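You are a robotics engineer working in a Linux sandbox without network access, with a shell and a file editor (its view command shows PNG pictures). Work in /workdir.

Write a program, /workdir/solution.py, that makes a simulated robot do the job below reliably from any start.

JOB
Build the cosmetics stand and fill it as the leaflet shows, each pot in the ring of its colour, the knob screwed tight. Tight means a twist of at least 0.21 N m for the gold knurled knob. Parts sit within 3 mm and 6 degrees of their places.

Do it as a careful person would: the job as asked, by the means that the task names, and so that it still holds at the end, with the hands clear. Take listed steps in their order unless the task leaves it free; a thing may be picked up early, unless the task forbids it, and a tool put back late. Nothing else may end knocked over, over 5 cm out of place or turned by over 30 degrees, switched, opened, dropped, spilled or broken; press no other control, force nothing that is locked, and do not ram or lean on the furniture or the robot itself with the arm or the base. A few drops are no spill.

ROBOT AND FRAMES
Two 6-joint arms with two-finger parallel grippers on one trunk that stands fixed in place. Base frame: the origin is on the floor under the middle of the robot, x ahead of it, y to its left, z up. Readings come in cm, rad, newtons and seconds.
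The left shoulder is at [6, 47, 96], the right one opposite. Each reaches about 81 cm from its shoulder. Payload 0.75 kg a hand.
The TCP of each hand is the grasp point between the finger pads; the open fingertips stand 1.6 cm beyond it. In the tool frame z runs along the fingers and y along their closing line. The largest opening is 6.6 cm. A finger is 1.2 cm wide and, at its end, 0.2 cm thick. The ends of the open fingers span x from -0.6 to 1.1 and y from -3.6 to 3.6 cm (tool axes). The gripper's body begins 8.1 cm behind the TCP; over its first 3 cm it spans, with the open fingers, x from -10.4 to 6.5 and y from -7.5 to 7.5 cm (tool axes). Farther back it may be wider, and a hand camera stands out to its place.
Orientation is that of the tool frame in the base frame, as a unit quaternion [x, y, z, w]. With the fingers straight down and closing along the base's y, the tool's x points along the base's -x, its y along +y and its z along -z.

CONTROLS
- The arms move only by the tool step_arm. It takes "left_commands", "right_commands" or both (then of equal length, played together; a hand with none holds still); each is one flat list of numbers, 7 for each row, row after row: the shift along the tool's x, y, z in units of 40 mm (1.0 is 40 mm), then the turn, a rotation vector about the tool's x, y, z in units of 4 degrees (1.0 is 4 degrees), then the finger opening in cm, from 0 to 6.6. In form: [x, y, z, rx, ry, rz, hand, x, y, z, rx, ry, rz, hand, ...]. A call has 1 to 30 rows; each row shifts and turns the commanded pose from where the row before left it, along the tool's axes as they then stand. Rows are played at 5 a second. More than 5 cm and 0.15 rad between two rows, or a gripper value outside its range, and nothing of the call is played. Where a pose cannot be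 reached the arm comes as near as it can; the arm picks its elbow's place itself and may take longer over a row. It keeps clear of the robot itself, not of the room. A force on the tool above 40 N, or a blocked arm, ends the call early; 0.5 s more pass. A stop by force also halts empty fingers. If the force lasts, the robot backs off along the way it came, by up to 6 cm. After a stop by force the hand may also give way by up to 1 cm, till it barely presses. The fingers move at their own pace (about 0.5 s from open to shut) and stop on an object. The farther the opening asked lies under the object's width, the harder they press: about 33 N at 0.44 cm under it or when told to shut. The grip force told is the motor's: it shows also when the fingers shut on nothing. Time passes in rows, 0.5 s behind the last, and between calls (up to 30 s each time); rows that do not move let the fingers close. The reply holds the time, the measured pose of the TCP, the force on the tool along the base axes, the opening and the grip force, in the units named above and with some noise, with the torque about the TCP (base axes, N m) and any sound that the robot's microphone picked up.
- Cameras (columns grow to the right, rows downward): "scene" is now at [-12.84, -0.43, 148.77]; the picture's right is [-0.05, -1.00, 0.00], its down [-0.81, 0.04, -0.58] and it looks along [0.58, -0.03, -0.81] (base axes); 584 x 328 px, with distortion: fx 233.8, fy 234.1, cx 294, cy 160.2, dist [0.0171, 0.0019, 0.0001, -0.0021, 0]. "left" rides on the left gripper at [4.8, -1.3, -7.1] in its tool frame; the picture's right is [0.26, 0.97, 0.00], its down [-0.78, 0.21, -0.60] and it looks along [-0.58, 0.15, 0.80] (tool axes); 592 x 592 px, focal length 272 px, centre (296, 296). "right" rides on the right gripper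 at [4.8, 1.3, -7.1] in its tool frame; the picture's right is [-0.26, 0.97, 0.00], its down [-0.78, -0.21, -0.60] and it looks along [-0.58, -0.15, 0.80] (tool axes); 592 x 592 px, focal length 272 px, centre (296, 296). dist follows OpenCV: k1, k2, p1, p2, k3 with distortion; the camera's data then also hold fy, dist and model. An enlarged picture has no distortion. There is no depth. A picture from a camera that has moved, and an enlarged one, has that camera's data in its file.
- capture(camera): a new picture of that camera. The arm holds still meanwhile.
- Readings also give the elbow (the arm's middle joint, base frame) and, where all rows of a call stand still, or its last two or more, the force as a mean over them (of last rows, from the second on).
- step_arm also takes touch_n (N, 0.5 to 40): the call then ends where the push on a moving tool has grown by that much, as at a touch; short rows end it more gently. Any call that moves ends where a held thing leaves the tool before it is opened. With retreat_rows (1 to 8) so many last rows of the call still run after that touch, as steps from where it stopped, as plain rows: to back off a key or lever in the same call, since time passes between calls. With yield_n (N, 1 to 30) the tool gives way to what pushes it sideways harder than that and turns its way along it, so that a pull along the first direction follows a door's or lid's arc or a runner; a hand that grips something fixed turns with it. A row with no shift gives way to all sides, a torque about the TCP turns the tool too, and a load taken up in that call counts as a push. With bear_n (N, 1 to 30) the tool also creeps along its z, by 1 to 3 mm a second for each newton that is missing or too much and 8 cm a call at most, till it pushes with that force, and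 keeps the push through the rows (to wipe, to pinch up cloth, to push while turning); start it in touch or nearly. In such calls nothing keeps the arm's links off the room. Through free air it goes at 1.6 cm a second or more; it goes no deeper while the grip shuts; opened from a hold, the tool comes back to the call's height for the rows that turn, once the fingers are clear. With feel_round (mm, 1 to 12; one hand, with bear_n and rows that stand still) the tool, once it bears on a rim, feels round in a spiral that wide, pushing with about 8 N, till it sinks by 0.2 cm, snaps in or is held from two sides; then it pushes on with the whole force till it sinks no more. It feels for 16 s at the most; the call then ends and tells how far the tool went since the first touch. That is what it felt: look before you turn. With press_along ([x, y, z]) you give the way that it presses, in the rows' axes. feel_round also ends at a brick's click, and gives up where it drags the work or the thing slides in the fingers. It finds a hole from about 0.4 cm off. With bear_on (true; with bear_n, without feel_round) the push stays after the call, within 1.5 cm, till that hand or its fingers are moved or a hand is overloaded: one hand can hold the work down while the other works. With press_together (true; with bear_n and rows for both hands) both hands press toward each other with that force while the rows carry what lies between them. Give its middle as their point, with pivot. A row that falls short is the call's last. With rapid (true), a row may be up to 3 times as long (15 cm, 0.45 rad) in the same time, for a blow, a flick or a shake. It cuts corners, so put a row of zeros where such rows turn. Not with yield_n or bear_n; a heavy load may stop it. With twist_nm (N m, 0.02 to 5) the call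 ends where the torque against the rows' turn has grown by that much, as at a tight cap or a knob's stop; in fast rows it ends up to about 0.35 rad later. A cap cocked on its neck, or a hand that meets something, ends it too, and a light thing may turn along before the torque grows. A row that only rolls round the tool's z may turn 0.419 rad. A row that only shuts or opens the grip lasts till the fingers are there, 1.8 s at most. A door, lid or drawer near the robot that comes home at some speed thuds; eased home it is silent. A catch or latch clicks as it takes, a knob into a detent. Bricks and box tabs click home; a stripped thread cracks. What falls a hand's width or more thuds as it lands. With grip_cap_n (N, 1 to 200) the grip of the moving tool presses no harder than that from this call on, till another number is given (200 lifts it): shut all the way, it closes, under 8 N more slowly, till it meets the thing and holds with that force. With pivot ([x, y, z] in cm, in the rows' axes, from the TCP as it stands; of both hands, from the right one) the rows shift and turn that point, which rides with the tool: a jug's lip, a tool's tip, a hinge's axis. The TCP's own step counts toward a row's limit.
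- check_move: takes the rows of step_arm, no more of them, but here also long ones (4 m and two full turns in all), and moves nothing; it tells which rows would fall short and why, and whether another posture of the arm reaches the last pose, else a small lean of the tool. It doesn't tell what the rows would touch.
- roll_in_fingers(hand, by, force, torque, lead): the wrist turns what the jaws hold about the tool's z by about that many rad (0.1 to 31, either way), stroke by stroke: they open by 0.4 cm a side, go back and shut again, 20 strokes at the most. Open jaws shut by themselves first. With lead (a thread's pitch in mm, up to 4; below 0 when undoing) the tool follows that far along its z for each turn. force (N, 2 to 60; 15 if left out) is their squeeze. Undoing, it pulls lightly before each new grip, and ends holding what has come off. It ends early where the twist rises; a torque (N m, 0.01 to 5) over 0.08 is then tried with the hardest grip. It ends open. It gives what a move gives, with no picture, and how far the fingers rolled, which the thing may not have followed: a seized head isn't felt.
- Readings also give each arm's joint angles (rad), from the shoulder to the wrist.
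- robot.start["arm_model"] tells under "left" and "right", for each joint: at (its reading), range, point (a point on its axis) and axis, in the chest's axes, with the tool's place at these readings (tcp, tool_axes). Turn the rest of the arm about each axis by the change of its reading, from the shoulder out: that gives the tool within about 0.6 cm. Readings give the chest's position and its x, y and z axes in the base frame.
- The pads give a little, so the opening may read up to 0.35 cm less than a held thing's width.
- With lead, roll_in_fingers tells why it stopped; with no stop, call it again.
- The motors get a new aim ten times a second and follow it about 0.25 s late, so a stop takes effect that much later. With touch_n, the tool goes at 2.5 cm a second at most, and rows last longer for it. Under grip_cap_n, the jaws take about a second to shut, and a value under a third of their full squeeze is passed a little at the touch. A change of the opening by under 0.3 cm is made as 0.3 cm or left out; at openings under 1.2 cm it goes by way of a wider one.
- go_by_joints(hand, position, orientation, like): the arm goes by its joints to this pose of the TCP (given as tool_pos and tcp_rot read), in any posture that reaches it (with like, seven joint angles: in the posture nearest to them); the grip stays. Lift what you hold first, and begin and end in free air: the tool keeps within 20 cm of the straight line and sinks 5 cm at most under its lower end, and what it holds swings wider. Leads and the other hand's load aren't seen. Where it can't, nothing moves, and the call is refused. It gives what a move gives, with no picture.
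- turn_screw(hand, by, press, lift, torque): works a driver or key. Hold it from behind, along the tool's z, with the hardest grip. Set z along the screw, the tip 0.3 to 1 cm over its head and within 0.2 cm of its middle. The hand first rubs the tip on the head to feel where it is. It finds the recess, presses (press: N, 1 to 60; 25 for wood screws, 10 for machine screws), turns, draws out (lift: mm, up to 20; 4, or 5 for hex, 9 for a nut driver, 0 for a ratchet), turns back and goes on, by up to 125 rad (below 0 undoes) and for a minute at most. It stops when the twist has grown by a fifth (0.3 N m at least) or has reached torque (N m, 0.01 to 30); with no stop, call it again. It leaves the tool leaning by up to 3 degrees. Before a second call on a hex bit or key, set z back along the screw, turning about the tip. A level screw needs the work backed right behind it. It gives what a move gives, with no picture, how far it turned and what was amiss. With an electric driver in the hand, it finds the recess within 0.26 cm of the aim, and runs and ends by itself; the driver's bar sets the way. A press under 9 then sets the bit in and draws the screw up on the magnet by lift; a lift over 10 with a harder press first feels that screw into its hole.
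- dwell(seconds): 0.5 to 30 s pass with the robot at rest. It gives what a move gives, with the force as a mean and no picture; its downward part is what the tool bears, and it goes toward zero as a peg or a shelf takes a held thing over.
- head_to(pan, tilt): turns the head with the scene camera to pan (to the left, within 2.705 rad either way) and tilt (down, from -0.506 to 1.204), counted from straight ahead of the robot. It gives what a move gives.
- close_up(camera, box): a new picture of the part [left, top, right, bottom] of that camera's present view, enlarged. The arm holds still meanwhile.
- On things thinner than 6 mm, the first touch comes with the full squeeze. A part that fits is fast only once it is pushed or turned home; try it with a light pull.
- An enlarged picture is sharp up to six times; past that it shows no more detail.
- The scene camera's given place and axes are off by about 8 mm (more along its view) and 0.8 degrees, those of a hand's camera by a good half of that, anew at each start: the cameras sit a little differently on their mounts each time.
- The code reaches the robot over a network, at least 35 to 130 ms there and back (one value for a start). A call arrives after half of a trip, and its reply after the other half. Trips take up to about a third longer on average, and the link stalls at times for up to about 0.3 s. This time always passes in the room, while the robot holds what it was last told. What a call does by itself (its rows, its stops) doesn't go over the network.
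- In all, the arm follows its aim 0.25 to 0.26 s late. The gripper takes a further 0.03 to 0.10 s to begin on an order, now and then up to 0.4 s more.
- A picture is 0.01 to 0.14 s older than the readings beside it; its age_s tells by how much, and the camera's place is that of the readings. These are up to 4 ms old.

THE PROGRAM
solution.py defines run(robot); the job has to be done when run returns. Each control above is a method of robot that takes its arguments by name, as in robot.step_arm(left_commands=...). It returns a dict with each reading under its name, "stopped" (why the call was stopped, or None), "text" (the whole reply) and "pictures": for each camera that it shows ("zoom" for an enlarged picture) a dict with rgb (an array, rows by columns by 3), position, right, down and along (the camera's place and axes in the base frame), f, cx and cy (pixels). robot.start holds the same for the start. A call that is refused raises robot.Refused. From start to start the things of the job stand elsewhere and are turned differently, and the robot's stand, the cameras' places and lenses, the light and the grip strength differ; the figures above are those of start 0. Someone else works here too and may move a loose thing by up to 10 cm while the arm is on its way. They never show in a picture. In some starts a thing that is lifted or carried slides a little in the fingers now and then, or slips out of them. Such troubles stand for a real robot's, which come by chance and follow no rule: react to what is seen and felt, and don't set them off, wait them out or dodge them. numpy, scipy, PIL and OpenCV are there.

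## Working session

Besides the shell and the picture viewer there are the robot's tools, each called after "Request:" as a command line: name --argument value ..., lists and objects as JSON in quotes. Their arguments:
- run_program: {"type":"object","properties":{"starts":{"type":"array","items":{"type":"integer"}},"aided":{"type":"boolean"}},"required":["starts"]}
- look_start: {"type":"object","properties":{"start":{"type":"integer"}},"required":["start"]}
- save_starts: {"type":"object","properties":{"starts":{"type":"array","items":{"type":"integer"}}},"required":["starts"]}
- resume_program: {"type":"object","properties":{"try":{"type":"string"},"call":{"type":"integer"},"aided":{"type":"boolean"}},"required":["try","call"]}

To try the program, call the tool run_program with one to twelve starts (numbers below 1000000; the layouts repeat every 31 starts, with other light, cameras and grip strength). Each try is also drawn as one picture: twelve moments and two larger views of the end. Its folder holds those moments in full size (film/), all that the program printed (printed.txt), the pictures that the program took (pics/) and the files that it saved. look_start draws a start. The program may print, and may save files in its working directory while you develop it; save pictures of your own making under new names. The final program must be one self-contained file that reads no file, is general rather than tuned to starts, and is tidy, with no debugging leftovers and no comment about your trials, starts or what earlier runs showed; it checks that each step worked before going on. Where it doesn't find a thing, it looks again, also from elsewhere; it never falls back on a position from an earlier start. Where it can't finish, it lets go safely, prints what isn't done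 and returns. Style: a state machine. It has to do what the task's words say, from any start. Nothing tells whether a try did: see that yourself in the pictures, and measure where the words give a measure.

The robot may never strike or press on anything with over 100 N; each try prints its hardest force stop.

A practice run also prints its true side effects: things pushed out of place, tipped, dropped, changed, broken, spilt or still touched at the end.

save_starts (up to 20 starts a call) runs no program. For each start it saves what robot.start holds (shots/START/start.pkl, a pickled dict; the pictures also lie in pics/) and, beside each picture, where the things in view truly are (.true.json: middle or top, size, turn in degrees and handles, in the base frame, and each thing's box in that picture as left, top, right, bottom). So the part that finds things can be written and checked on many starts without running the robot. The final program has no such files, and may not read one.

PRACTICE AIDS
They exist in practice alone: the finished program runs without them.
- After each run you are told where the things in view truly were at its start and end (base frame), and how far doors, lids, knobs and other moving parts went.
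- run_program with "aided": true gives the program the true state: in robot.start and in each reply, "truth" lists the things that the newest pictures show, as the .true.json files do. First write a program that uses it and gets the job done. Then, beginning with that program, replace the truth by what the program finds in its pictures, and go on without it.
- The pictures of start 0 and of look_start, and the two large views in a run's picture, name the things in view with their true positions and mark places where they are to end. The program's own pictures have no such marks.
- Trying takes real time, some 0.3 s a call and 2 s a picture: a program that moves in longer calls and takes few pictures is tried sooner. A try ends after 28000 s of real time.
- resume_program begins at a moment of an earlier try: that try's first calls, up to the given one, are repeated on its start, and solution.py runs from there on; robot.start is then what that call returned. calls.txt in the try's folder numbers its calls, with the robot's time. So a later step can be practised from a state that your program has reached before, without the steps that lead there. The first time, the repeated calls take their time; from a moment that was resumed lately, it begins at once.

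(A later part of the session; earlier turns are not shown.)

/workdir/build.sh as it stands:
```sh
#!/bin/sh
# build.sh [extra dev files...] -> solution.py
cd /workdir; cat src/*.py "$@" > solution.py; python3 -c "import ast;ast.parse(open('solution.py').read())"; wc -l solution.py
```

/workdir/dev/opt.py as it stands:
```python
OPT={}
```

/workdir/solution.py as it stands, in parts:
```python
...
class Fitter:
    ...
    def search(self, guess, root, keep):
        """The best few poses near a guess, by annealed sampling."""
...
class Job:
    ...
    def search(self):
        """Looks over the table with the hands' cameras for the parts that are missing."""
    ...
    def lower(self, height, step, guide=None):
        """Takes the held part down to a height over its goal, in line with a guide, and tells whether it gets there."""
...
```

```bash
cd /workdir && ./build.sh && python3 - <<'E'
import ast,re,collections
src=open('solution.py').read()
t=ast.parse(src)
names=collections.Counter()
for n in ast.walk(t):
    if isinstance(n,ast.Name) and isinstance(n.ctx,ast.Load): names[n.id]+=1
    if isinstance(n,ast.Attribute) and isinstance(n.ctx,ast.Load): names[n.attr]+=1
    if isinstance(n,ast.keyword) and n.arg: names['kw:'+n.arg]+=1
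states={'stow','locate','calibrate','survey','search','choose','haul','push','preview','pick','carry','line_up','insert','replan','set_down','put_back','screw','tighten','release','recover','give_up','finish'}
for n in ast.walk(t):
    if isinstance(n,(ast.FunctionDef,ast.ClassDef)) and not names[n.name] and not n.name.startswith('__') and n.name not in states: print('unused def',n.name,n.lineno)
    if isinstance(n,(ast.Import,ast.ImportFrom)):
        for a in n.names:
            if not names[(a.asname or a.name).split('.')[0]]: print('unused import',a.name)
    if isinstance(n,ast.Attribute) and isinstance(n.ctx,ast.Store) and not names[n.attr]: print('unused attr',n.attr,n.lineno)
    if isinstance(n,ast.Name) and isinstance(n.ctx,ast.Store) and not names[n.id] and n.id!='_' and n.id.lower() not in states: print('unused name',n.id,n.lineno)
for f in ast.walk(t):
    if isinstance(f,ast.FunctionDef):
        loads={n.id for n in ast.walk(f) if isinstance(n,ast.Name) and isinstance(n.ctx,ast.Load)}
        for n in ast.walk(f):
            if isinstance(n,ast.Name) and isinstance(n.ctx,ast.Store) and n.id not in loads and n.id!='_': print('unused local',f.name,n.id,n.lineno)
        for a in f.args.args+f.args.kwonlyargs:
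            if a.arg not in loads and a.arg!='self': print('unused arg',f.name,a.arg,f.lineno)
for i,l in enumerate(src.splitlines(),1):
    if len(l)>120: print('long',i,len(l))
    if re.search(r'(?i)\b(trial|debug|start \d|run \d|earlier|truth|open\(|pickle|TODO)',l): print('word',i,l)
    if 'print(' in l: print('print',i,l.strip())
E
sed -n 1,260p solution.py
```

```text
2702 solution.py
print 2053 print(f"{state.name.lower()}: {trouble}")
print 2057 print("not done: " + ", ".join(f"{count} x {name}" for name, count in missing.items()) if missing else "done")
"""Builds the cosmetics stand in the leaflet's order and screws its knob tight.

The parts are found by fitting models of their edges to pictures, and the arms are calibrated on the stand's foot.
A planner picks each next move: a part onto the stand, a part to a better place, or the stand to where it can be
served. The state machine (Job, at the end) carries the moves out and checks each one with the hands' cameras.
"""

from collections import Counter
from contextlib import suppress
from copy import copy
from dataclasses import dataclass, field
from enum import Enum, auto
from functools import cache, cached_property
from itertools import chain, permutations, product

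import cv2
import numpy as np
from scipy.optimize import least_squares
from scipy.spatial.transform import Rotation

# ------------------------------------------------------------------ frames
# Lengths are in cm, angles in rad; a pose is a 4 x 4 matrix.

UP = np.array([0.0, 0.0, 1.0])
DEG = np.pi / 180


def pose(rot=None, pos=None):
    m = np.eye(4)
    if rot is not None:
        m[:3, :3] = rot
    if pos is not None:
        m[:3, 3] = pos
    return m


def shift(x=0.0, y=0.0, z=0.0):
    return pose(pos=(x, y, z))


def inverse(m):
    return pose(m[:3, :3].T, -m[:3, :3].T @ m[:3, 3])


def apply(m, points):
    return np.asarray(points, float) @ m[:3, :3].T + m[:3, 3]


def rot_y(a):
    c, s = np.cos(a), np.sin(a)
    return np.array([[c, 0, s], [0, 1, 0], [-s, 0, c]])


def rot_z(a):
    c, s = np.cos(a), np.sin(a)
    return np.array([[c, -s, 0], [s, c, 0], [0, 0, 1]])


def spin(a):
    return pose(rot_z(a))


def rot_of(vector):
    return cv2.Rodrigues(np.asarray(vector, float))[0]


def vector_of(rot):
    return Rotation.from_matrix(rot).as_rotvec()


def norm(v):
    return float(np.linalg.norm(v))


def unit(v):
    return np.asarray(v, float) / (norm(v) + 1e-12)


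def wrap(a, period=2 * np.pi):
    return (a + period / 2) % period - period / 2


def bearing(v):
    return float(np.arctan2(v[1], v[0]))


def yaw_of(m):
    return float(np.arctan2(m[1, 0] - m[0, 1], m[0, 0] + m[1, 1]))


def lean_of(m):
    return float(np.arccos(np.clip(m[2, 2], -1, 1)))


def upright(m, height):
    """A pose with its lean taken out, at a height."""
    return pose(rot_z(yaw_of(m)), (*m[:2, 3], height))


def turn_onto(a, b):
    """The least rotation that takes direction a to direction b."""
    axis = np.cross(a, b)
    return rot_of(unit(axis) * np.arctan2(norm(axis), np.dot(a, b)))


def nudged(m, step, about):
    """Pose m shifted by step[:3] and turned by step[3:] about a point, all in the outer frame."""
    rot = rot_of(step[3:])
    return pose(rot, about + step[:3] - rot @ about) @ m


def step_between(a, b, about):
    """The step for which nudged(a, step, about) is b."""
    d = b @ inverse(a)
    return np.r_[apply(d, about) - about, vector_of(d[:3, :3])]


def blend(a, b, share):
    return nudged(a, step_between(a, b, a[:3, 3]) * share, a[:3, 3])


def apart(a, b):
    """The distance and the angle between two poses."""
    step = step_between(a, b, a[:3, 3])
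    return norm(step[:3]), norm(step[3:])


# ------------------------------------------------------------------ shapes

class Shape:
    """A rigid thing: solids (tubes, boxes, balls) that take up room, and edges that show in pictures."""

    PITCH = 0.06
    SKIN = 0.02

    def __init__(self, balls=()):
        self.tubes, self.boxes, self.balls = np.zeros((0, 6)), np.zeros((0, 2, 3)), np.reshape(balls, (-1, 4))
        self.marks, self.walls, self.paints = np.zeros((0, 6)), [], []

    def line(self, a, b):
        a, b = np.array(a, float), np.array(b, float)
        n = int(norm(b - a) / self.PITCH + 1.37)
        t = (np.arange(n)[:, None] + 0.5) / n
        self.marks = np.r_[self.marks, np.c_[a + (b - a) * t, np.tile(unit(b - a), (n, 1))]]

    def loop(self, corners):
        for a, b in zip(corners, np.roll(corners, 1, axis=0)):
            self.line(a, b)

    def square(self, half, z):
        self.loop([(half, half, z), (-half, half, z), (-half, -half, z), (half, -half, z)])

    def circle(self, r, z, at=(0, 0)):
        n = int(2 * np.pi * r / self.PITCH + 1.37)
        a = np.arange(n) * 2 * np.pi / n
        c, s = np.cos(a), np.sin(a)
        self.marks = np.r_[self.marks, np.c_[at[0] + r * c, at[1] + r * s, np.full(n, z), -s, c, np.zeros(n)]]

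    def tube(self, inner, outer, low, high, at=(0, 0), outline=True):
        self.tubes = np.r_[self.tubes, [(*at, inner, outer, low, high)]]
        if outline:
            self.walls.append((*at, outer, low, high))

    def box(self, a, b, quarter=0, edges="top side bottom"):
        ends = np.array([a, b]) @ rot_z(quarter * np.pi / 2).T
        lo, hi = ends.min(0), ends.max(0)
        self.boxes = np.r_[self.boxes, [(lo, hi)]]
        ring = np.array([(lo[0], lo[1], 0), (hi[0], lo[1], 0), (hi[0], hi[1], 0), (lo[0], hi[1], 0)])
        bottom, top = ring + lo[2] * UP, ring + hi[2] * UP
        if "top" in edges:
            self.loop(top)
        if "bottom" in edges:
            self.loop(bottom)
        if "side" in edges:
            for p, q in zip(bottom, top):
                self.line(p, q)

    def paint(self, colour, start, end):
        """Notes the colour of a round surface that runs from one (radius, height) to another."""
        share, a = (np.arange(60) + 0.5) / 60, np.arange(60) * 2.39996
        r, z = (np.array(start) + share[:, None] * np.subtract(end, start)).T
        self.paints.append((colour, np.c_[r * np.cos(a), r * np.sin(a), z]))

    @cached_property
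    def bounds(self):
        """The lowest and the highest corner of a box round all solids."""
        x, y, _, r, low, high = self.tubes.T
        ends = np.r_[np.c_[x - r, y - r, low], np.c_[x + r, y + r, high], self.boxes.reshape(-1, 3),
                     self.balls[:, :3] - self.balls[:, 3:], self.balls[:, :3] + self.balls[:, 3:]]
        return np.array([ends.min(0), ends.max(0)])

    def distance(self, points, within=np.inf):
        """Each point's distance from the solids; beyond `within` it may be told too small."""
        out = box_distance(points, self.bounds[None])[:, 0]
        near = out < within
        if near.any():
            p = points[near]
            x, y, inner, outer, low, high = self.tubes.T
            r = np.hypot(p[:, :1] - x, p[:, 1:2] - y)
            side = np.maximum(np.where(inner > 0, inner - r, -np.inf), r - outer)
            end = np.maximum(low - p[:, 2:], p[:, 2:] - high)
            tubes = np.hypot(side.clip(0), end.clip(0)) + np.maximum(side, end).clip(max=0)
            balls = np.linalg.norm(p[:, None] - self.balls[:, :3], axis=2) - self.balls[:, 3]
            out[near] = np.c_[tubes, box_distance(p, self.boxes), balls].min(1)
        return out

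    def edges(self, eye):
        """Points and tangents of all edges, with the outlines of round walls as seen from eye."""
        out = [self.marks]
        for x, y, r, low, high in self.walls:
            n = int((high - low) / self.PITCH + 1.37)
            z = low + (high - low) * (np.arange(n) + 0.5) / n
            to_eye = eye[:2] - (x, y)
            half = np.arccos(min(r / (norm(to_eye) + 1e-9), 1.0))
            for a in bearing(to_eye) + np.array([half, -half]):
                rows = np.tile([x + r * np.cos(a), y + r * np.sin(a), 0, 0, 0, 1.0], (n, 1))
                rows[:, 2] = z
                out.append(rows)
        return np.concatenate(out)

    def hides(self, points, eye, skin=SKIN):
        """Which points this shape hides from eye; a skin below 0 makes its solids larger."""
        ray = eye - points
        ray[np.abs(ray) < 1e-9] = 1e-9
        hidden = crosses(points, ray, self.bounds[None], min(skin, 0))
        if not hidden.any():
            return hidden
        p, ray = points[hidden], ray[hidden]
        x, y, inner, outer, low, high = self.tubes.T
        ta, tb = (low + skin - p[:, 2:]) / ray[:, 2:], (high - skin - p[:, 2:]) / ray[:, 2:]
        px, py, a = p[:, :1] - x, p[:, 1:2] - y, ray[:, :1] ** 2 + ray[:, 1:2] ** 2
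        mid = -(px * ray[:, :1] + py * ray[:, 1:2]) / a
        miss = px ** 2 + py ** 2 - mid ** 2 * a
        wide = np.sqrt(np.maximum((outer - skin) ** 2 - miss, 0) / a)
        bore = np.sqrt(np.maximum(np.where(inner > 0, inner + skin, 0) ** 2 - miss, 0) / a)
        enter = np.maximum(np.minimum(ta, tb), mid - wide).clip(0)
        leave = np.minimum(np.maximum(ta, tb), mid + wide).clip(max=1)
        by_tubes = ((enter < leave) & ((enter < mid - bore) | (leave > mid + bore))).any(1)
        to_balls = self.balls[:, :3] - p[:, None]
        along = ((to_balls * ray[:, None]).sum(2) / (ray ** 2).sum(1, keepdims=True)).clip(0, 1)
        by_balls = (np.linalg.norm(to_balls - along[..., None] * ray[:, None], axis=2) < self.balls[:, 3] - skin).any(1)
        hidden[hidden] = by_tubes | by_balls | crosses(p, ray, self.boxes, skin)
        return hidden


def box_distance(points, boxes):
    out = np.maximum(boxes[:, 0] - points[:, None], points[:, None] - boxes[:, 1])
    return np.linalg.norm(out.clip(0), axis=2) + out.max(2, initial=-np.inf).clip(max=0)


def crosses(points, rays, boxes, skin):
    """Which of the stretches from points along rays pass through any of the boxes."""
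    ta = (boxes[:, 0] + skin - points[:, None]) / rays[:, None]
    tb = (boxes[:, 1] - skin - points[:, None]) / rays[:, None]
    return (np.minimum(ta, tb).max(2, initial=0) < np.maximum(ta, tb).min(2, initial=1)).any(1)


# ------------------------------------------------------------------ the parts
# A part's frame stands at the middle of its base, with z up its axis.
```

```bash
cd /workdir && ls runs | tail -14 && ls runs/056_start61 && du -sh runs/056_start61 runs && tail -12 runs/056_start61/calls.txt | cut -c1-300 && cat runs/056_start61/printed.txt | tail -30 | cut -c1-250; cat dev/hooks.py
```

```text
054_start51
055_start51
056_start105
056_start61
056_start62
056_start64
056_start65
056_start67
056_start68
056_start69
056_start70
056_start71
056_start77
056_start82
calls.txt
film
film.png
fits
pics
printed.txt
snap
solution.py
trace.txt
826M	runs/056_start61
58G	runs
1132 1570.6 s step_arm
1133 1571.6 s step_arm
1134 1573.8 s step_arm
1135 1573.9 s capture
1136 1574.1 s close_up
1137 1578.8 s step_arm
1138 1578.8 s close_up
1139 1579.0 s close_up
1140 1579.1 s close_up
1141 1579.2 s close_up
1142 1579.3 s close_up
1143 1579.4 s close_up
pick: the hand does not get to the column
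pick: the tray is not well in the hand
done


# ---- dev hooks: tracing, snapshots, resume
import pickle, os, time, sys
_T0=time.time()
class Proxy:
    def __init__(s,robot,n=0): s.r=robot; s.n=n; s.start=robot.start; s.Refused=robot.Refused; s.last=dict(robot.start); s.last.setdefault('time',-1)
    def __getattr__(s,k):
        def f(**a):
            s.n+=1; r=getattr(s.r,k)(**a); s.last=r if 'time' in r else s.last; return r
        return f
_KINDS=[FOOT]+[k for st in LEAFLET for k in st]
def _key(o):
    for i,k in enumerate(_KINDS):
        if o is k: return ('kind',i)
        if o is k.shape: return ('shape',i)
        if type(o) is Grip and o in PUSHES: return ('push',PUSHES.index(o))
        if type(o) is Grip:
            for j,g in enumerate(k.grips):
                if o is g: return ('grip',i,j)
class _P(pickle.Pickler):
    def persistent_id(s,o):
        if type(o) is Proxy: return ('robot',)
        if type(o) in (Kind,Shape,Grip): return _key(o)
        if isinstance(o,type) and o.__module__==Job.__module__: return ('cls',o.__name__)
class _U(pickle.Unpickler):
    def persistent_load(s,p):
        if p[0]=='robot': return s.robot
        if p[0]=='cls': return globals()[p[1]]
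        if p[0]=='push': return PUSHES[p[1]]
        k=_KINDS[p[1]]
        return k if p[0]=='kind' else k.shape if p[0]=='shape' else k.grips[min(p[2],len(k.grips)-1)]
_log=open('trace.txt','w') if os.getcwd().startswith('/workdir/runs') else None
def T(*a):
    if _log: print(*a,file=_log,flush=True)
def _r(x,n=2): return np.round(np.asarray(x,float),n).tolist()
def _desc(m):
    t=round(180-lean_of(m.pick.grip.tool)/DEG)
    if m.thing.kind is FOOT: return 'HAUL %s%d to (%.0f,%.0f) %+.0f'%(m.pick.arm.side[0],t,*m.put.place[:2,3],wrap(yaw_of(m.put.place)-yaw_of(m.pick.place))/DEG)
    return '%s%s %s%d cost %.1f from %s lean %d'%('' if m.onto_stand else 'ASIDE ',m.thing.kind.name,m.pick.arm.side[0],t,m.cost,_r(m.pick.place[:3,3],1),lean_of(m.pick.place)/DEG)
_n=[0]
def _wrap_fit(name):
    orig=getattr(Job,name)
    def f(self,arm,views,*a,**k):
        th=a[0] if name=='sight' else self.world.foot; before=a[1] if name=='sight' else th.pose
        bodies=[(th.kind.shape,np.eye(4))] if name=='sight' else self.world.stand()
        others=(self.world.screens([th]) if name=='sight' else [(t.kind.shape,t.pose) for t in self.world.loose if t.pose is not None])+[arm.screen()]
        fit=None
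        try:
            fit=orig(self,arm,views,*a,**k); return fit
        finally:
            _n[0]+=1; P=fit.pose if fit else before; st=step_between(before,P,apply(before,th.kind.middle))
            T('   fit%03d'%_n[0],th.kind.name,'m%.2f n%d'%(fit.match,fit.count) if fit else 'FAILED','moved',_r(st[:3]),_r(st[3:]/DEG,1),'doubt mm',_r(fit.doubt[:3]*10) if fit else '')
            os.makedirs('fits',exist_ok=True)
            with open('fits/%03d.pk'%_n[0],'wb') as o:
                _P(o).dump(dict(views=[(cv2.imencode('.png',v.rgb)[1],v.f,v.centre,v.pose,arm.pose) for v in views],name=th.kind.name,bodies=bodies,others=others[:-1] and [(s,p) for s,p in others if _key(s)],width=arm.width,side=arm.side,before=before,pose=P,match=fit and fit.match))
    setattr(Job,name,f)
_wrap_fit('sight'); _wrap_fit('sight_stand')
_settle=Arm.settle
def settle(self,frame,target,play,*a,**k):
    n=self.robot.n; r=_settle(self,frame,target,play,*a,**k); m=inverse(target)@self.pose@frame
    T('   settle',r,'rounds',self.robot.n-n,'miss',_r(m[:3,3]),_r(vector_of(m[:3,:3])/DEG,1)); return r
Arm.settle=settle
_job=[None]
_glide=Arm.glide
def glide(self,*m,**k):
    a=self.pose; _glide(self,*m,**k); j=_job[0]; ex=''
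    if j.hold is not None and j.move.onto_stand:
        d=inverse(j.goal())@j.held; ex='rel goal %s %s'%(_r(d[:3,3]),_r(vector_of(d[:3,:3])/DEG,1))
    T('   glide c%d'%self.robot.n,_r(sum(m)),'got',_r((self.pose-a)[:3,3]),'F',_r(self.robot.last[self.side+'_wrist_force'],0),'w',self.width,ex)
Arm.glide=glide
_swing=Arm.swing
def swing(self,q):
    a=self.pose; m=apart(self.aim,self.read_pose); t=self.robot.last['time']
    try: _swing(self,q)
    finally: T('   swing c%d'%self.robot.n,'off %.1f cm %.1f deg'%(m[0],m[1]/DEG),'got',_r((self.pose-a)[:3,3]),'dt %.1f'%(self.robot.last['time']-t))
Arm.swing=swing
_steer=Arm.steer
def steer(self,t,**k):
    a=self.joints
    try: _steer(self,t,**k)
    finally: T('   steer c%d'%self.robot.n,'miss',_r((self.pose-t)[:3,3]),_r(vector_of((inverse(t)@self.pose)[:3,:3])/DEG,1),'dq',_r(self.joints-a,3),'F',_r(self.robot.last[self.side+'_wrist_force'],0))
Arm.steer=steer
_feel=Arm.feel
def feel(self,*a):
    try: _feel(self,*a)
    finally:
        j=_job[0]; d=inverse(j.goal())@j.held; t=self.robot.last['text']
        T('   feel c%d t%.0f'%(self.robot.n,self.robot.last['time']),'rel goal %s %s'%(_r(d[:3,3]),_r(vector_of(d[:3,:3])/DEG,1)),'F',_r(self.robot.last[self.side+'_wrist_force'],0),t.split('time:')[0].replace(chr(10),' ')[:400],'|',t.split(chr(10))[-1][:300])
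Arm.feel=feel
_roll=Arm.roll
def roll(self,a,*p,**k):
    r=_roll(self,a,*p,**k); j=_job[0]
    T('   roll c%d t%.0f'%(self.robot.n,self.robot.last['time']),_r(a),k,r,'q',_r(self.joints[5]),'twist',_r(self.twist),'F',_r(self.robot.last[self.side+'_wrist_force'],0),'h',_r(j.height()) if j.hold is not None else '',self.robot.last['stopped'] or '', *[v for k,v in self.robot.last.items() if 'sound' in k or 'hear' in k]); return r
Arm.roll=roll
_grip=Arm.grip
def grip(self,o,**k):
    a=self.pose; _grip(self,o,**k); T('   grip',o,'->',self.width,self.robot.last[self.side+'_grip_force'],'tool moved',_r((self.pose-a)[:3,3]))
Arm.grip=grip
def _wrap_state(st):
    name=st.name.lower(); orig=getattr(Job,name)
    def f(self):
        if self._depth: return orig(self)
        os.makedirs('snap',exist_ok=True)
        with open('snap/%04d_%s.pk'%(self.robot.n,st.name),'wb') as o:
            hw=self.head and self.head.whole
            if hw: hw._gaps=None; hw.tone=hw.slope=hw.facing=None
            _P(o).dump(dict(vars(self)))
        T('%s c%d t%.0f real%.0f'%(st.name,self.robot.n,self.robot.last['time'],time.time()-_T0),_desc(self.move) if name in('pick','haul','push') else '')
        if OPT.get('stop') and OPT['stop'](self,st): return None
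        self._depth=1
        try: return orig(self)
        except Trouble as e:
            T('  TROUBLE',e); raise
        finally: self._depth=0
    setattr(Job,name,f)
Job._depth=0
for _s in State: _wrap_state(_s)
OPT={}
if os.path.exists('/workdir/dev/opt.py'): exec(open('/workdir/dev/opt.py').read())
def run(robot):
    px=Proxy(robot)
    if robot.start.get('time',9)>0.5:
        if 'by_time' in OPT: OPT.update(OPT['by_time'][min(OPT['by_time'],key=lambda t:abs(t-robot.start['time']))])
        f=OPT['resume']; px.n=int(os.path.basename(f)[:4]); u=_U(open(f,'rb')); u.robot=px; d=u.load()
        job=Job.__new__(Job); vars(job).update(dict(calibrated=True,failed=None,setbacks=0,unfound=set(),guide=0,attempts=0)); vars(job).update(d); vars(job.world).setdefault('platform',np.eye(4)); job._depth=0; _job[0]=job
        for t in job.world.parts+[job.world.foot]: vars(t).setdefault('failures',Counter()); vars(t).setdefault('mirages',[])
        for a in job.arms: vars(a).setdefault('waist_way',1)
        T('resumed',f,'time',px.last['time'])
        for a in job.arms: a.take_readings(robot.start) if a.side+'_tool_pos' in robot.start else None
        if OPT.get('patch'): OPT['patch'](job)
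        job.run(State[OPT.get('state') or os.path.basename(f)[5:-3]])
    else:
        job=_job[0]=Job(px); job.run()
    T('END c%d t%.0f real%.0f'%(px.n,px.last['time'],time.time()-_T0))
```

```bash
cd /workdir && sed -n 260,570p solution.py
```

```text
TABLE, MAT = 74.0, 75.0
MAT_HALF = np.array([15.45, 38.95])
RACKS = np.array([(8.6, y, 0) for y in (-15.0, -19.0, -23.0, -27.0)])
RACK_HEIGHT = 1.5
RAILS = np.array([-2.2, 16.0, 0.7])
RING_CIRCLE, SOCKET_CIRCLE = 5.7, 5.0
PLATE, SQUARE_TOP, POST_TOP = 0.99, 10.19, 20.58
DIVIDER_MIDDLE = 5.24
FINGERTIP = 1.6


def diagonal(k, radius):
    return rot_z((k + 0.5) * np.pi / 2)[:2, 0] * radius


def add_pan(s, inner, outer, plate, rim, under=0.0, bore=0.0):
    s.tube(bore, outer - under, 0, plate, outline=False)
    s.tube(inner, outer, under, rim)
    for r, z in ((outer, rim), (inner, rim), (inner, max(plate, 0.5)), (outer, under)):
        s.circle(r, z)


def add_ring(s, inner, outer, low, high, at=(0, 0), chamfer=0.1):
    s.tube(inner, outer, low, high - chamfer, at)
    s.tube(inner + chamfer, outer, low, high, at, outline=False)
    for r, z in ((outer, high), (outer, low), (inner, low), (inner + chamfer, high), (inner, high - chamfer)):
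        s.circle(r, z, at)


def add_square_hub(s, low, high):
    s.box((-1.3, -1.3, low), (1.3, 1.3, high))
    s.square(0.655, high)


def ring_points(k):
    """Points on top of one of the foot's coloured rings."""
    a = np.linspace(0, 2 * np.pi, 40)
    return np.c_[diagonal(k, RING_CIRCLE) + 2.27 * np.c_[np.cos(a), np.sin(a)], np.full(40, 1.59)]


def pan_shape():
    """What of the foot looks the same however it is turned."""
    s = Shape()
    add_pan(s, 9.2, 9.5, PLATE, 2.08, 0.28)
    return s


def foot_shape():
    s = pan_shape()
    for k in range(4):
        add_ring(s, 2.064, 2.4, PLATE, 1.59, diagonal(k, RING_CIRCLE))
        for side in (1, -1):
            s.box((8.32, side * 0.255, PLATE), (9.12, side * 0.54, 1.96), k, "top side")
    s.box((-0.478, -0.478, PLATE), (0.478, 0.478, SQUARE_TOP))
    s.tube(0, 0.426, SQUARE_TOP, 18.59)
    s.tube(0, 0.398, 18.59, POST_TOP - 0.13)
    s.tube(0, 0.3, 18.59, POST_TOP, outline=False)
    for r, z in ((0.426, 18.59), (0.398, POST_TOP - 0.13), (0.3, POST_TOP)):
        s.circle(r, z)
    s.paint("white", (2.0, PLATE), (9.0, PLATE))
    return s


def column_shape():
    s = Shape()
    add_square_hub(s, 0, 7.0)
    for k in range(4):
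        for side in (1, -1):
            s.box((1.3, side * 0.244, 0), (1.99, side * 0.549, 7.0), k)
    s.paint("white", (0.85, 7.0), (1.2, 7.0))
    return s


def pot_shape(colour):
    s = Shape()
    s.tube(0, 2.0, 0, 4.08)
    s.tube(0, 1.85, 0, 4.2, outline=False)
    for r, z in ((2.0, 0.05), (2.0, 1.0), (2.0, 2.32), (2.0, 2.87), (1.85, 4.2)):
        s.circle(r, z)
    s.paint(colour, (0.5, 4.2), (1.8, 4.2))
    s.paint(colour, (2.0, 2.5), (2.0, 4.0))
    return s


def divider_shape():
    s = Shape()
    s.box((-3.8, -0.2, 0), (3.8, 0.2, 6.0))
    s.paints.append(("pale", np.array(list(product(np.linspace(-3.3, 3.3, 7), (-0.2, 0.2), (3.5, 4.5, 5.5, 6.0))))))
    return s


def tray_shape():
    s = Shape()
    add_pan(s, 6.93, 7.2, 0.5, 1.0, 0.2, 0.6)
    for k in range(4):
        add_ring(s, 1.04, 1.345, 0.5, 2.1, diagonal(k, SOCKET_CIRCLE))
    add_square_hub(s, 0.5, 2.6)
    s.paint("white", (2.0, 0.5), (6.8, 0.5))
    return s


def lipstick_shape():
    s = Shape()
    s.tube(0, 1.0, 0, 7.1)
    s.tube(0, 0.89, 0, 7.2, outline=False)
    for r, z in ((1.0, 0), (1.0, 2.6), (0.89, 7.2)):
        s.circle(r, z)
    s.paint("gold", (1.0, 0.2), (1.0, 2.4))
    s.paint("red", (1.0, 2.8), (1.0, 7.1))
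    return s


def spacer_shape():
    s = Shape()
    add_ring(s, 0.47, 1.1, 0, 6.6)
    s.paint("gold", (1.1, 0.1), (1.1, 6.5))
    return s


def washer_shape():
    s = Shape()
    add_ring(s, 0.44, 1.2, 0, 0.4, chamfer=0.07)
    s.paint("white", (0.65, 0.4), (1.05, 0.4))
    return s


def dish_shape():
    s = Shape()
    add_pan(s, 5.045, 5.305, 0.39, 1.39, 0.48, 0.47)
    add_ring(s, 0.47, 1.3, 0.39, 1.59)
    s.paint("pink", (1.7, 0.6), (4.85, 0.6))
    return s


def knob_shape():
    s = Shape()
    s.tube(0, 1.0, 0, 1.0)
    s.tube(0, 1.5, 1.0, 2.2)
    s.tube(0, 1.1, 2.2, 2.6, outline=False)
    for r, z in ((1.0, 0), (1.5, 1.0), (1.5, 2.2), (1.1, 2.6)):
        s.circle(r, z)
    s.paint("gold", (1.5, 1.05), (1.5, 2.15))
    s.paint("gold", (1.45, 2.25), (0.9, 2.6))
    return s


def mat_shape():
    s = Shape()
    s.box((*-MAT_HALF, TABLE - MAT), (*MAT_HALF, 0), edges="top")
    return s


def racks_shape():
    """The dividers' racks, in the mat's frame."""
    s = Shape()
    for middle, y, _ in RACKS:
        for x in (middle - 2.65, middle + 2.65):
            for side in (1, -1):
                s.box((x - 0.55, y + side * 0.25, 0), (x + 0.55, y + side * 0.55, RACK_HEIGHT), edges="")
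    return s


def rails_shape():
    """The rails that bear the washer, in its frame."""
    s = Shape()
    for side in (1, -1):
        s.box((side * 0.55, -1.9, -RAILS[2]), (side * 0.85, 1.9, 0), edges="")
    return s


def block(a, b):
    s = Shape()
    s.box(a, b, edges="")
    return s


def room_shapes():
    """The table, the walls of its alcove and the room that the leaflet takes, in the mat's frame."""
    return [block((-22.5, -62, -9), (49, 62, TABLE - MAT)), block((-22.5, -75, -9), (60, -61.5, 150)),
            block((-60, 61.5, -9), (60, 75, 150)), block((21, -36, -1), (49, 24, 30))]


def platform_shape():
    """The robot's own platform, in the base frame."""
    return block((-30, -60, 70), (17.5, 60, 83))


@dataclass(eq=False)
class Grip:
    """A way to hold a part: the tool's pose in the part's frame, and the part's width there."""
    tool: np.ndarray
    width: float
    cost: float


def grips(width, height, bite, tilts, x=0.0, about=0.0, roll=0.0, cost=0.0):
    """Grips that cross the part's axis at a height, a bite behind the fingertips; the first tilt is the best."""
    return [Grip(shift(x, 0, height) @ spin(about * DEG) @ pose(rot_y(np.pi - t * DEG)) @ spin(roll * DEG)
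                 @ shift(z=bite - FINGERTIP), width, cost + 0.3 * k) for k, t in enumerate(tilts)]


def flat_on_pads(hold):
    """The nearest pose in the tool's frame in which a part's middle plane lies between the pads."""
    across = hold[:3, 1] * np.sign(hold[1, 1])
    return pose(turn_onto(across, (0, 1, 0)) @ hold[:3, :3], hold[:3, 3] * (1, 0, 1))


@dataclass
class Guide:
    """What a part enters on its way down to its seat."""
    top: float            # its height over the foot's base
    x: float = 0.0        # where on its x axis the part enters it
    room: float = 0.0     # how far along that axis the part keeps from its seat meanwhile


@dataclass(eq=False)
class Kind:
    name: str
    shape: Shape
    folds: int            # turns about its axis that leave it the same; 0 for a round part
    colour: str
    patch: tuple          # the height and the radius of what has that colour
    level: float          # the height of its seat on the stand
    guides: list
    grips: list
    can_lie: bool = False
    drop: float = 0.0     # how far over its seat it is let go
    squeeze: float = 200  # the hardest grip, in N, that it is given
    play: tuple = (0.07, 0.07, 0.4)   # how near the hand has to bring it over a guide

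    @property
    def radius(self):
        return float(self.shape.bounds[1, 0])

    @property
    def half_width(self):
        return float(self.shape.bounds[1, 1])

    @property
    def height(self):
        return float(self.shape.bounds[1, 2])

    @property
    def middle(self):
        return UP * min(self.height / 2, self.patch[0])

    @property
    def turns(self):
        return TURNS[::len(TURNS) // (self.folds or len(TURNS))]

    @property
    def depth(self):
        """How far it goes down from the first guide to its seat."""
        return self.guides[0].top - self.level

    @property
    def misses(self):
        """Poses, in its seat's frame, in which one of its ends stands beside its guide."""
        return [shift(guide.x) @ spin(turn) @ shift(-guide.x)
                for guide in self.guides if guide.x for turn in (-7 * DEG, 7 * DEG)]

    @cached_property
    def outline(self):
        """Some points all over it."""
        return self.shape.marks[::max(len(self.shape.marks) // 110, 1), :3]

    def turned_like(self, place, other):
        """A pose that is the same as place to this part, turned about its axis to be nearest to another."""
        turn = yaw_of(inverse(place) @ other)
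        return place @ spin(turn - wrap(turn, 2 * np.pi / self.folds) if self.folds else turn)


TURNS = np.array([spin(a * DEG) for a in range(0, 360, 15)])
LYING, UPSET = (55, 45, 62, -45, -55, 75, 90, -90, 110, -110, 125, -125), (135, 128, -135)
ROUND_POST, SQUARE_POST = Guide(POST_TOP), Guide(SQUARE_TOP)
RING, SOCKET, GROOVE, LUGS = Guide(1.59), Guide(10.09), Guide(7.99, -3.5, 0.05), Guide(2.08, 3.5, -0.2)
FOOT = Kind("foot", foot_shape(), 4, "white", (1.0, 8.0), 0, [],
            grips(0.8, 19.2, 1.3, (30, 15, 45, 0, 58)) + grips(0.8, 20.2, 0.5, (15, 0, 30, 45), cost=2))
PUSHES = [grip for about in (0, 25, -25, 50, -50)
          for grip in grips(0.0, 0.95, 0.0, (40, 50, 30, 60), x=-10.6, about=about, cost=abs(about) / 50)]
COLUMN = Kind("column", column_shape(), 4, "white", (7.0, 1.6), PLATE, [ROUND_POST, SQUARE_POST],
              grips(3.98, 5.5, 1.6, (57, 65, 73)) + grips(3.68, 5.5, 1.9, (57, 65, 73), about=45, cost=1.5)
              + grips(3.98, 5.5, 1.2, (30,) + LYING, cost=3) + grips(3.68, 5.5, 1.9, (48,), about=45, cost=4), True)
POTS = [Kind(f"{colour} pot", pot_shape(colour), 0, colour, (3.8, 1.9), PLATE, [RING],
             grips(4.0, 3.2, 1.2, (30, 20, 42, 10, 52)) + grips(4.0, 2.7, 0.8, LYING, cost=2)
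             + [grips(4.2, 2.1, 0.8, (90,), roll=roll, cost=6)[0] for roll in (90, -90)]
             + grips(4.0, 1.7, 0.8, UPSET, cost=6), True, squeeze=3.5)
        for colour in ("blue", "purple", "green", "yellow")]
DIVIDER = Kind("divider", divider_shape(), 2, "pink", (6.0, 1.0), PLATE, [GROOVE, LUGS],
               grips(0.4, 4.9, 1.4, (40, 50, 32, 60), x=-1.8) + grips(0.4, 5.1, 1.2, (40, 50, 60), x=-2.7, cost=2),
               play=(0.07, 0.025, 0.4))
TRAY = Kind("tray", tray_shape(), 4, "white", (0.5, 6.0), 7.99, [ROUND_POST, SQUARE_POST],
            grips(2.6, 1.95, 0.9, (35, 42, 28, 50)))
LIPSTICK = Kind("lipstick", lipstick_shape(), 0, "red", (4.9, 1.6), 8.49, [SOCKET],
                grips(2.0, 5.8, 1.3, (35, 25, 45, 12, 55, 65)) + grips(2.0, 5.2, 0.45, LYING, cost=2), True, squeeze=12)
SPACER = Kind("spacer", spacer_shape(), 0, "gold", (3.3, 1.8), 10.59, [ROUND_POST],
              grips(2.2, 5.5, 1.3, (35, 45, 25, 55, 65, 75)) + grips(2.2, 5.0, 0.5, LYING, cost=2), True)
DISH = Kind("dish", dish_shape(), 0, "pink", (0.6, 4.8), 17.19, [ROUND_POST],
            grips(2.6, 1.4, 0.45, (28, 20, 36, 45, 52)))
WASHER = Kind("washer", washer_shape(), 0, "white", (0.4, 1.1), 18.79, [ROUND_POST],
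              grips(2.4, 0.2, 0.3, (20, 10, 30, 40)), drop=0.7)
KNOB = Kind("knob", knob_shape(), 0, "gold", (1.8, 1.4), 19.19, [ROUND_POST],
            grips(3.0, 1.6, 0.9, (0,)) + grips(3.0, 1.6, 0.7, (30, 42), cost=1)
            + grips(3.0, 1.8, 0.6, (52, 48), cost=2) + grips(3.0, 1.6, 0.6, LYING, cost=3)
            + grips(3.0, 1.3, 0.5, UPSET, cost=6), True, drop=0.8)
LEAFLET = [[COLUMN], POTS, [DIVIDER] * 4, [TRAY], [LIPSTICK] * 4, [SPACER], [DISH], [WASHER], [KNOB]]


# ------------------------------------------------------------------ pictures
```

```bash
cd /workdir && for d in runs/0[0-4]*_start* runs/05[0-2]_start*; do rm -rf $d/pics $d/fits; done; df -h . | tail -1; ./build.sh dev/hooks.py; cat dev/opt.py
```

```text
/dev/vda        252G   38G   45G  46% /
2837 solution.py
OPT={}
```

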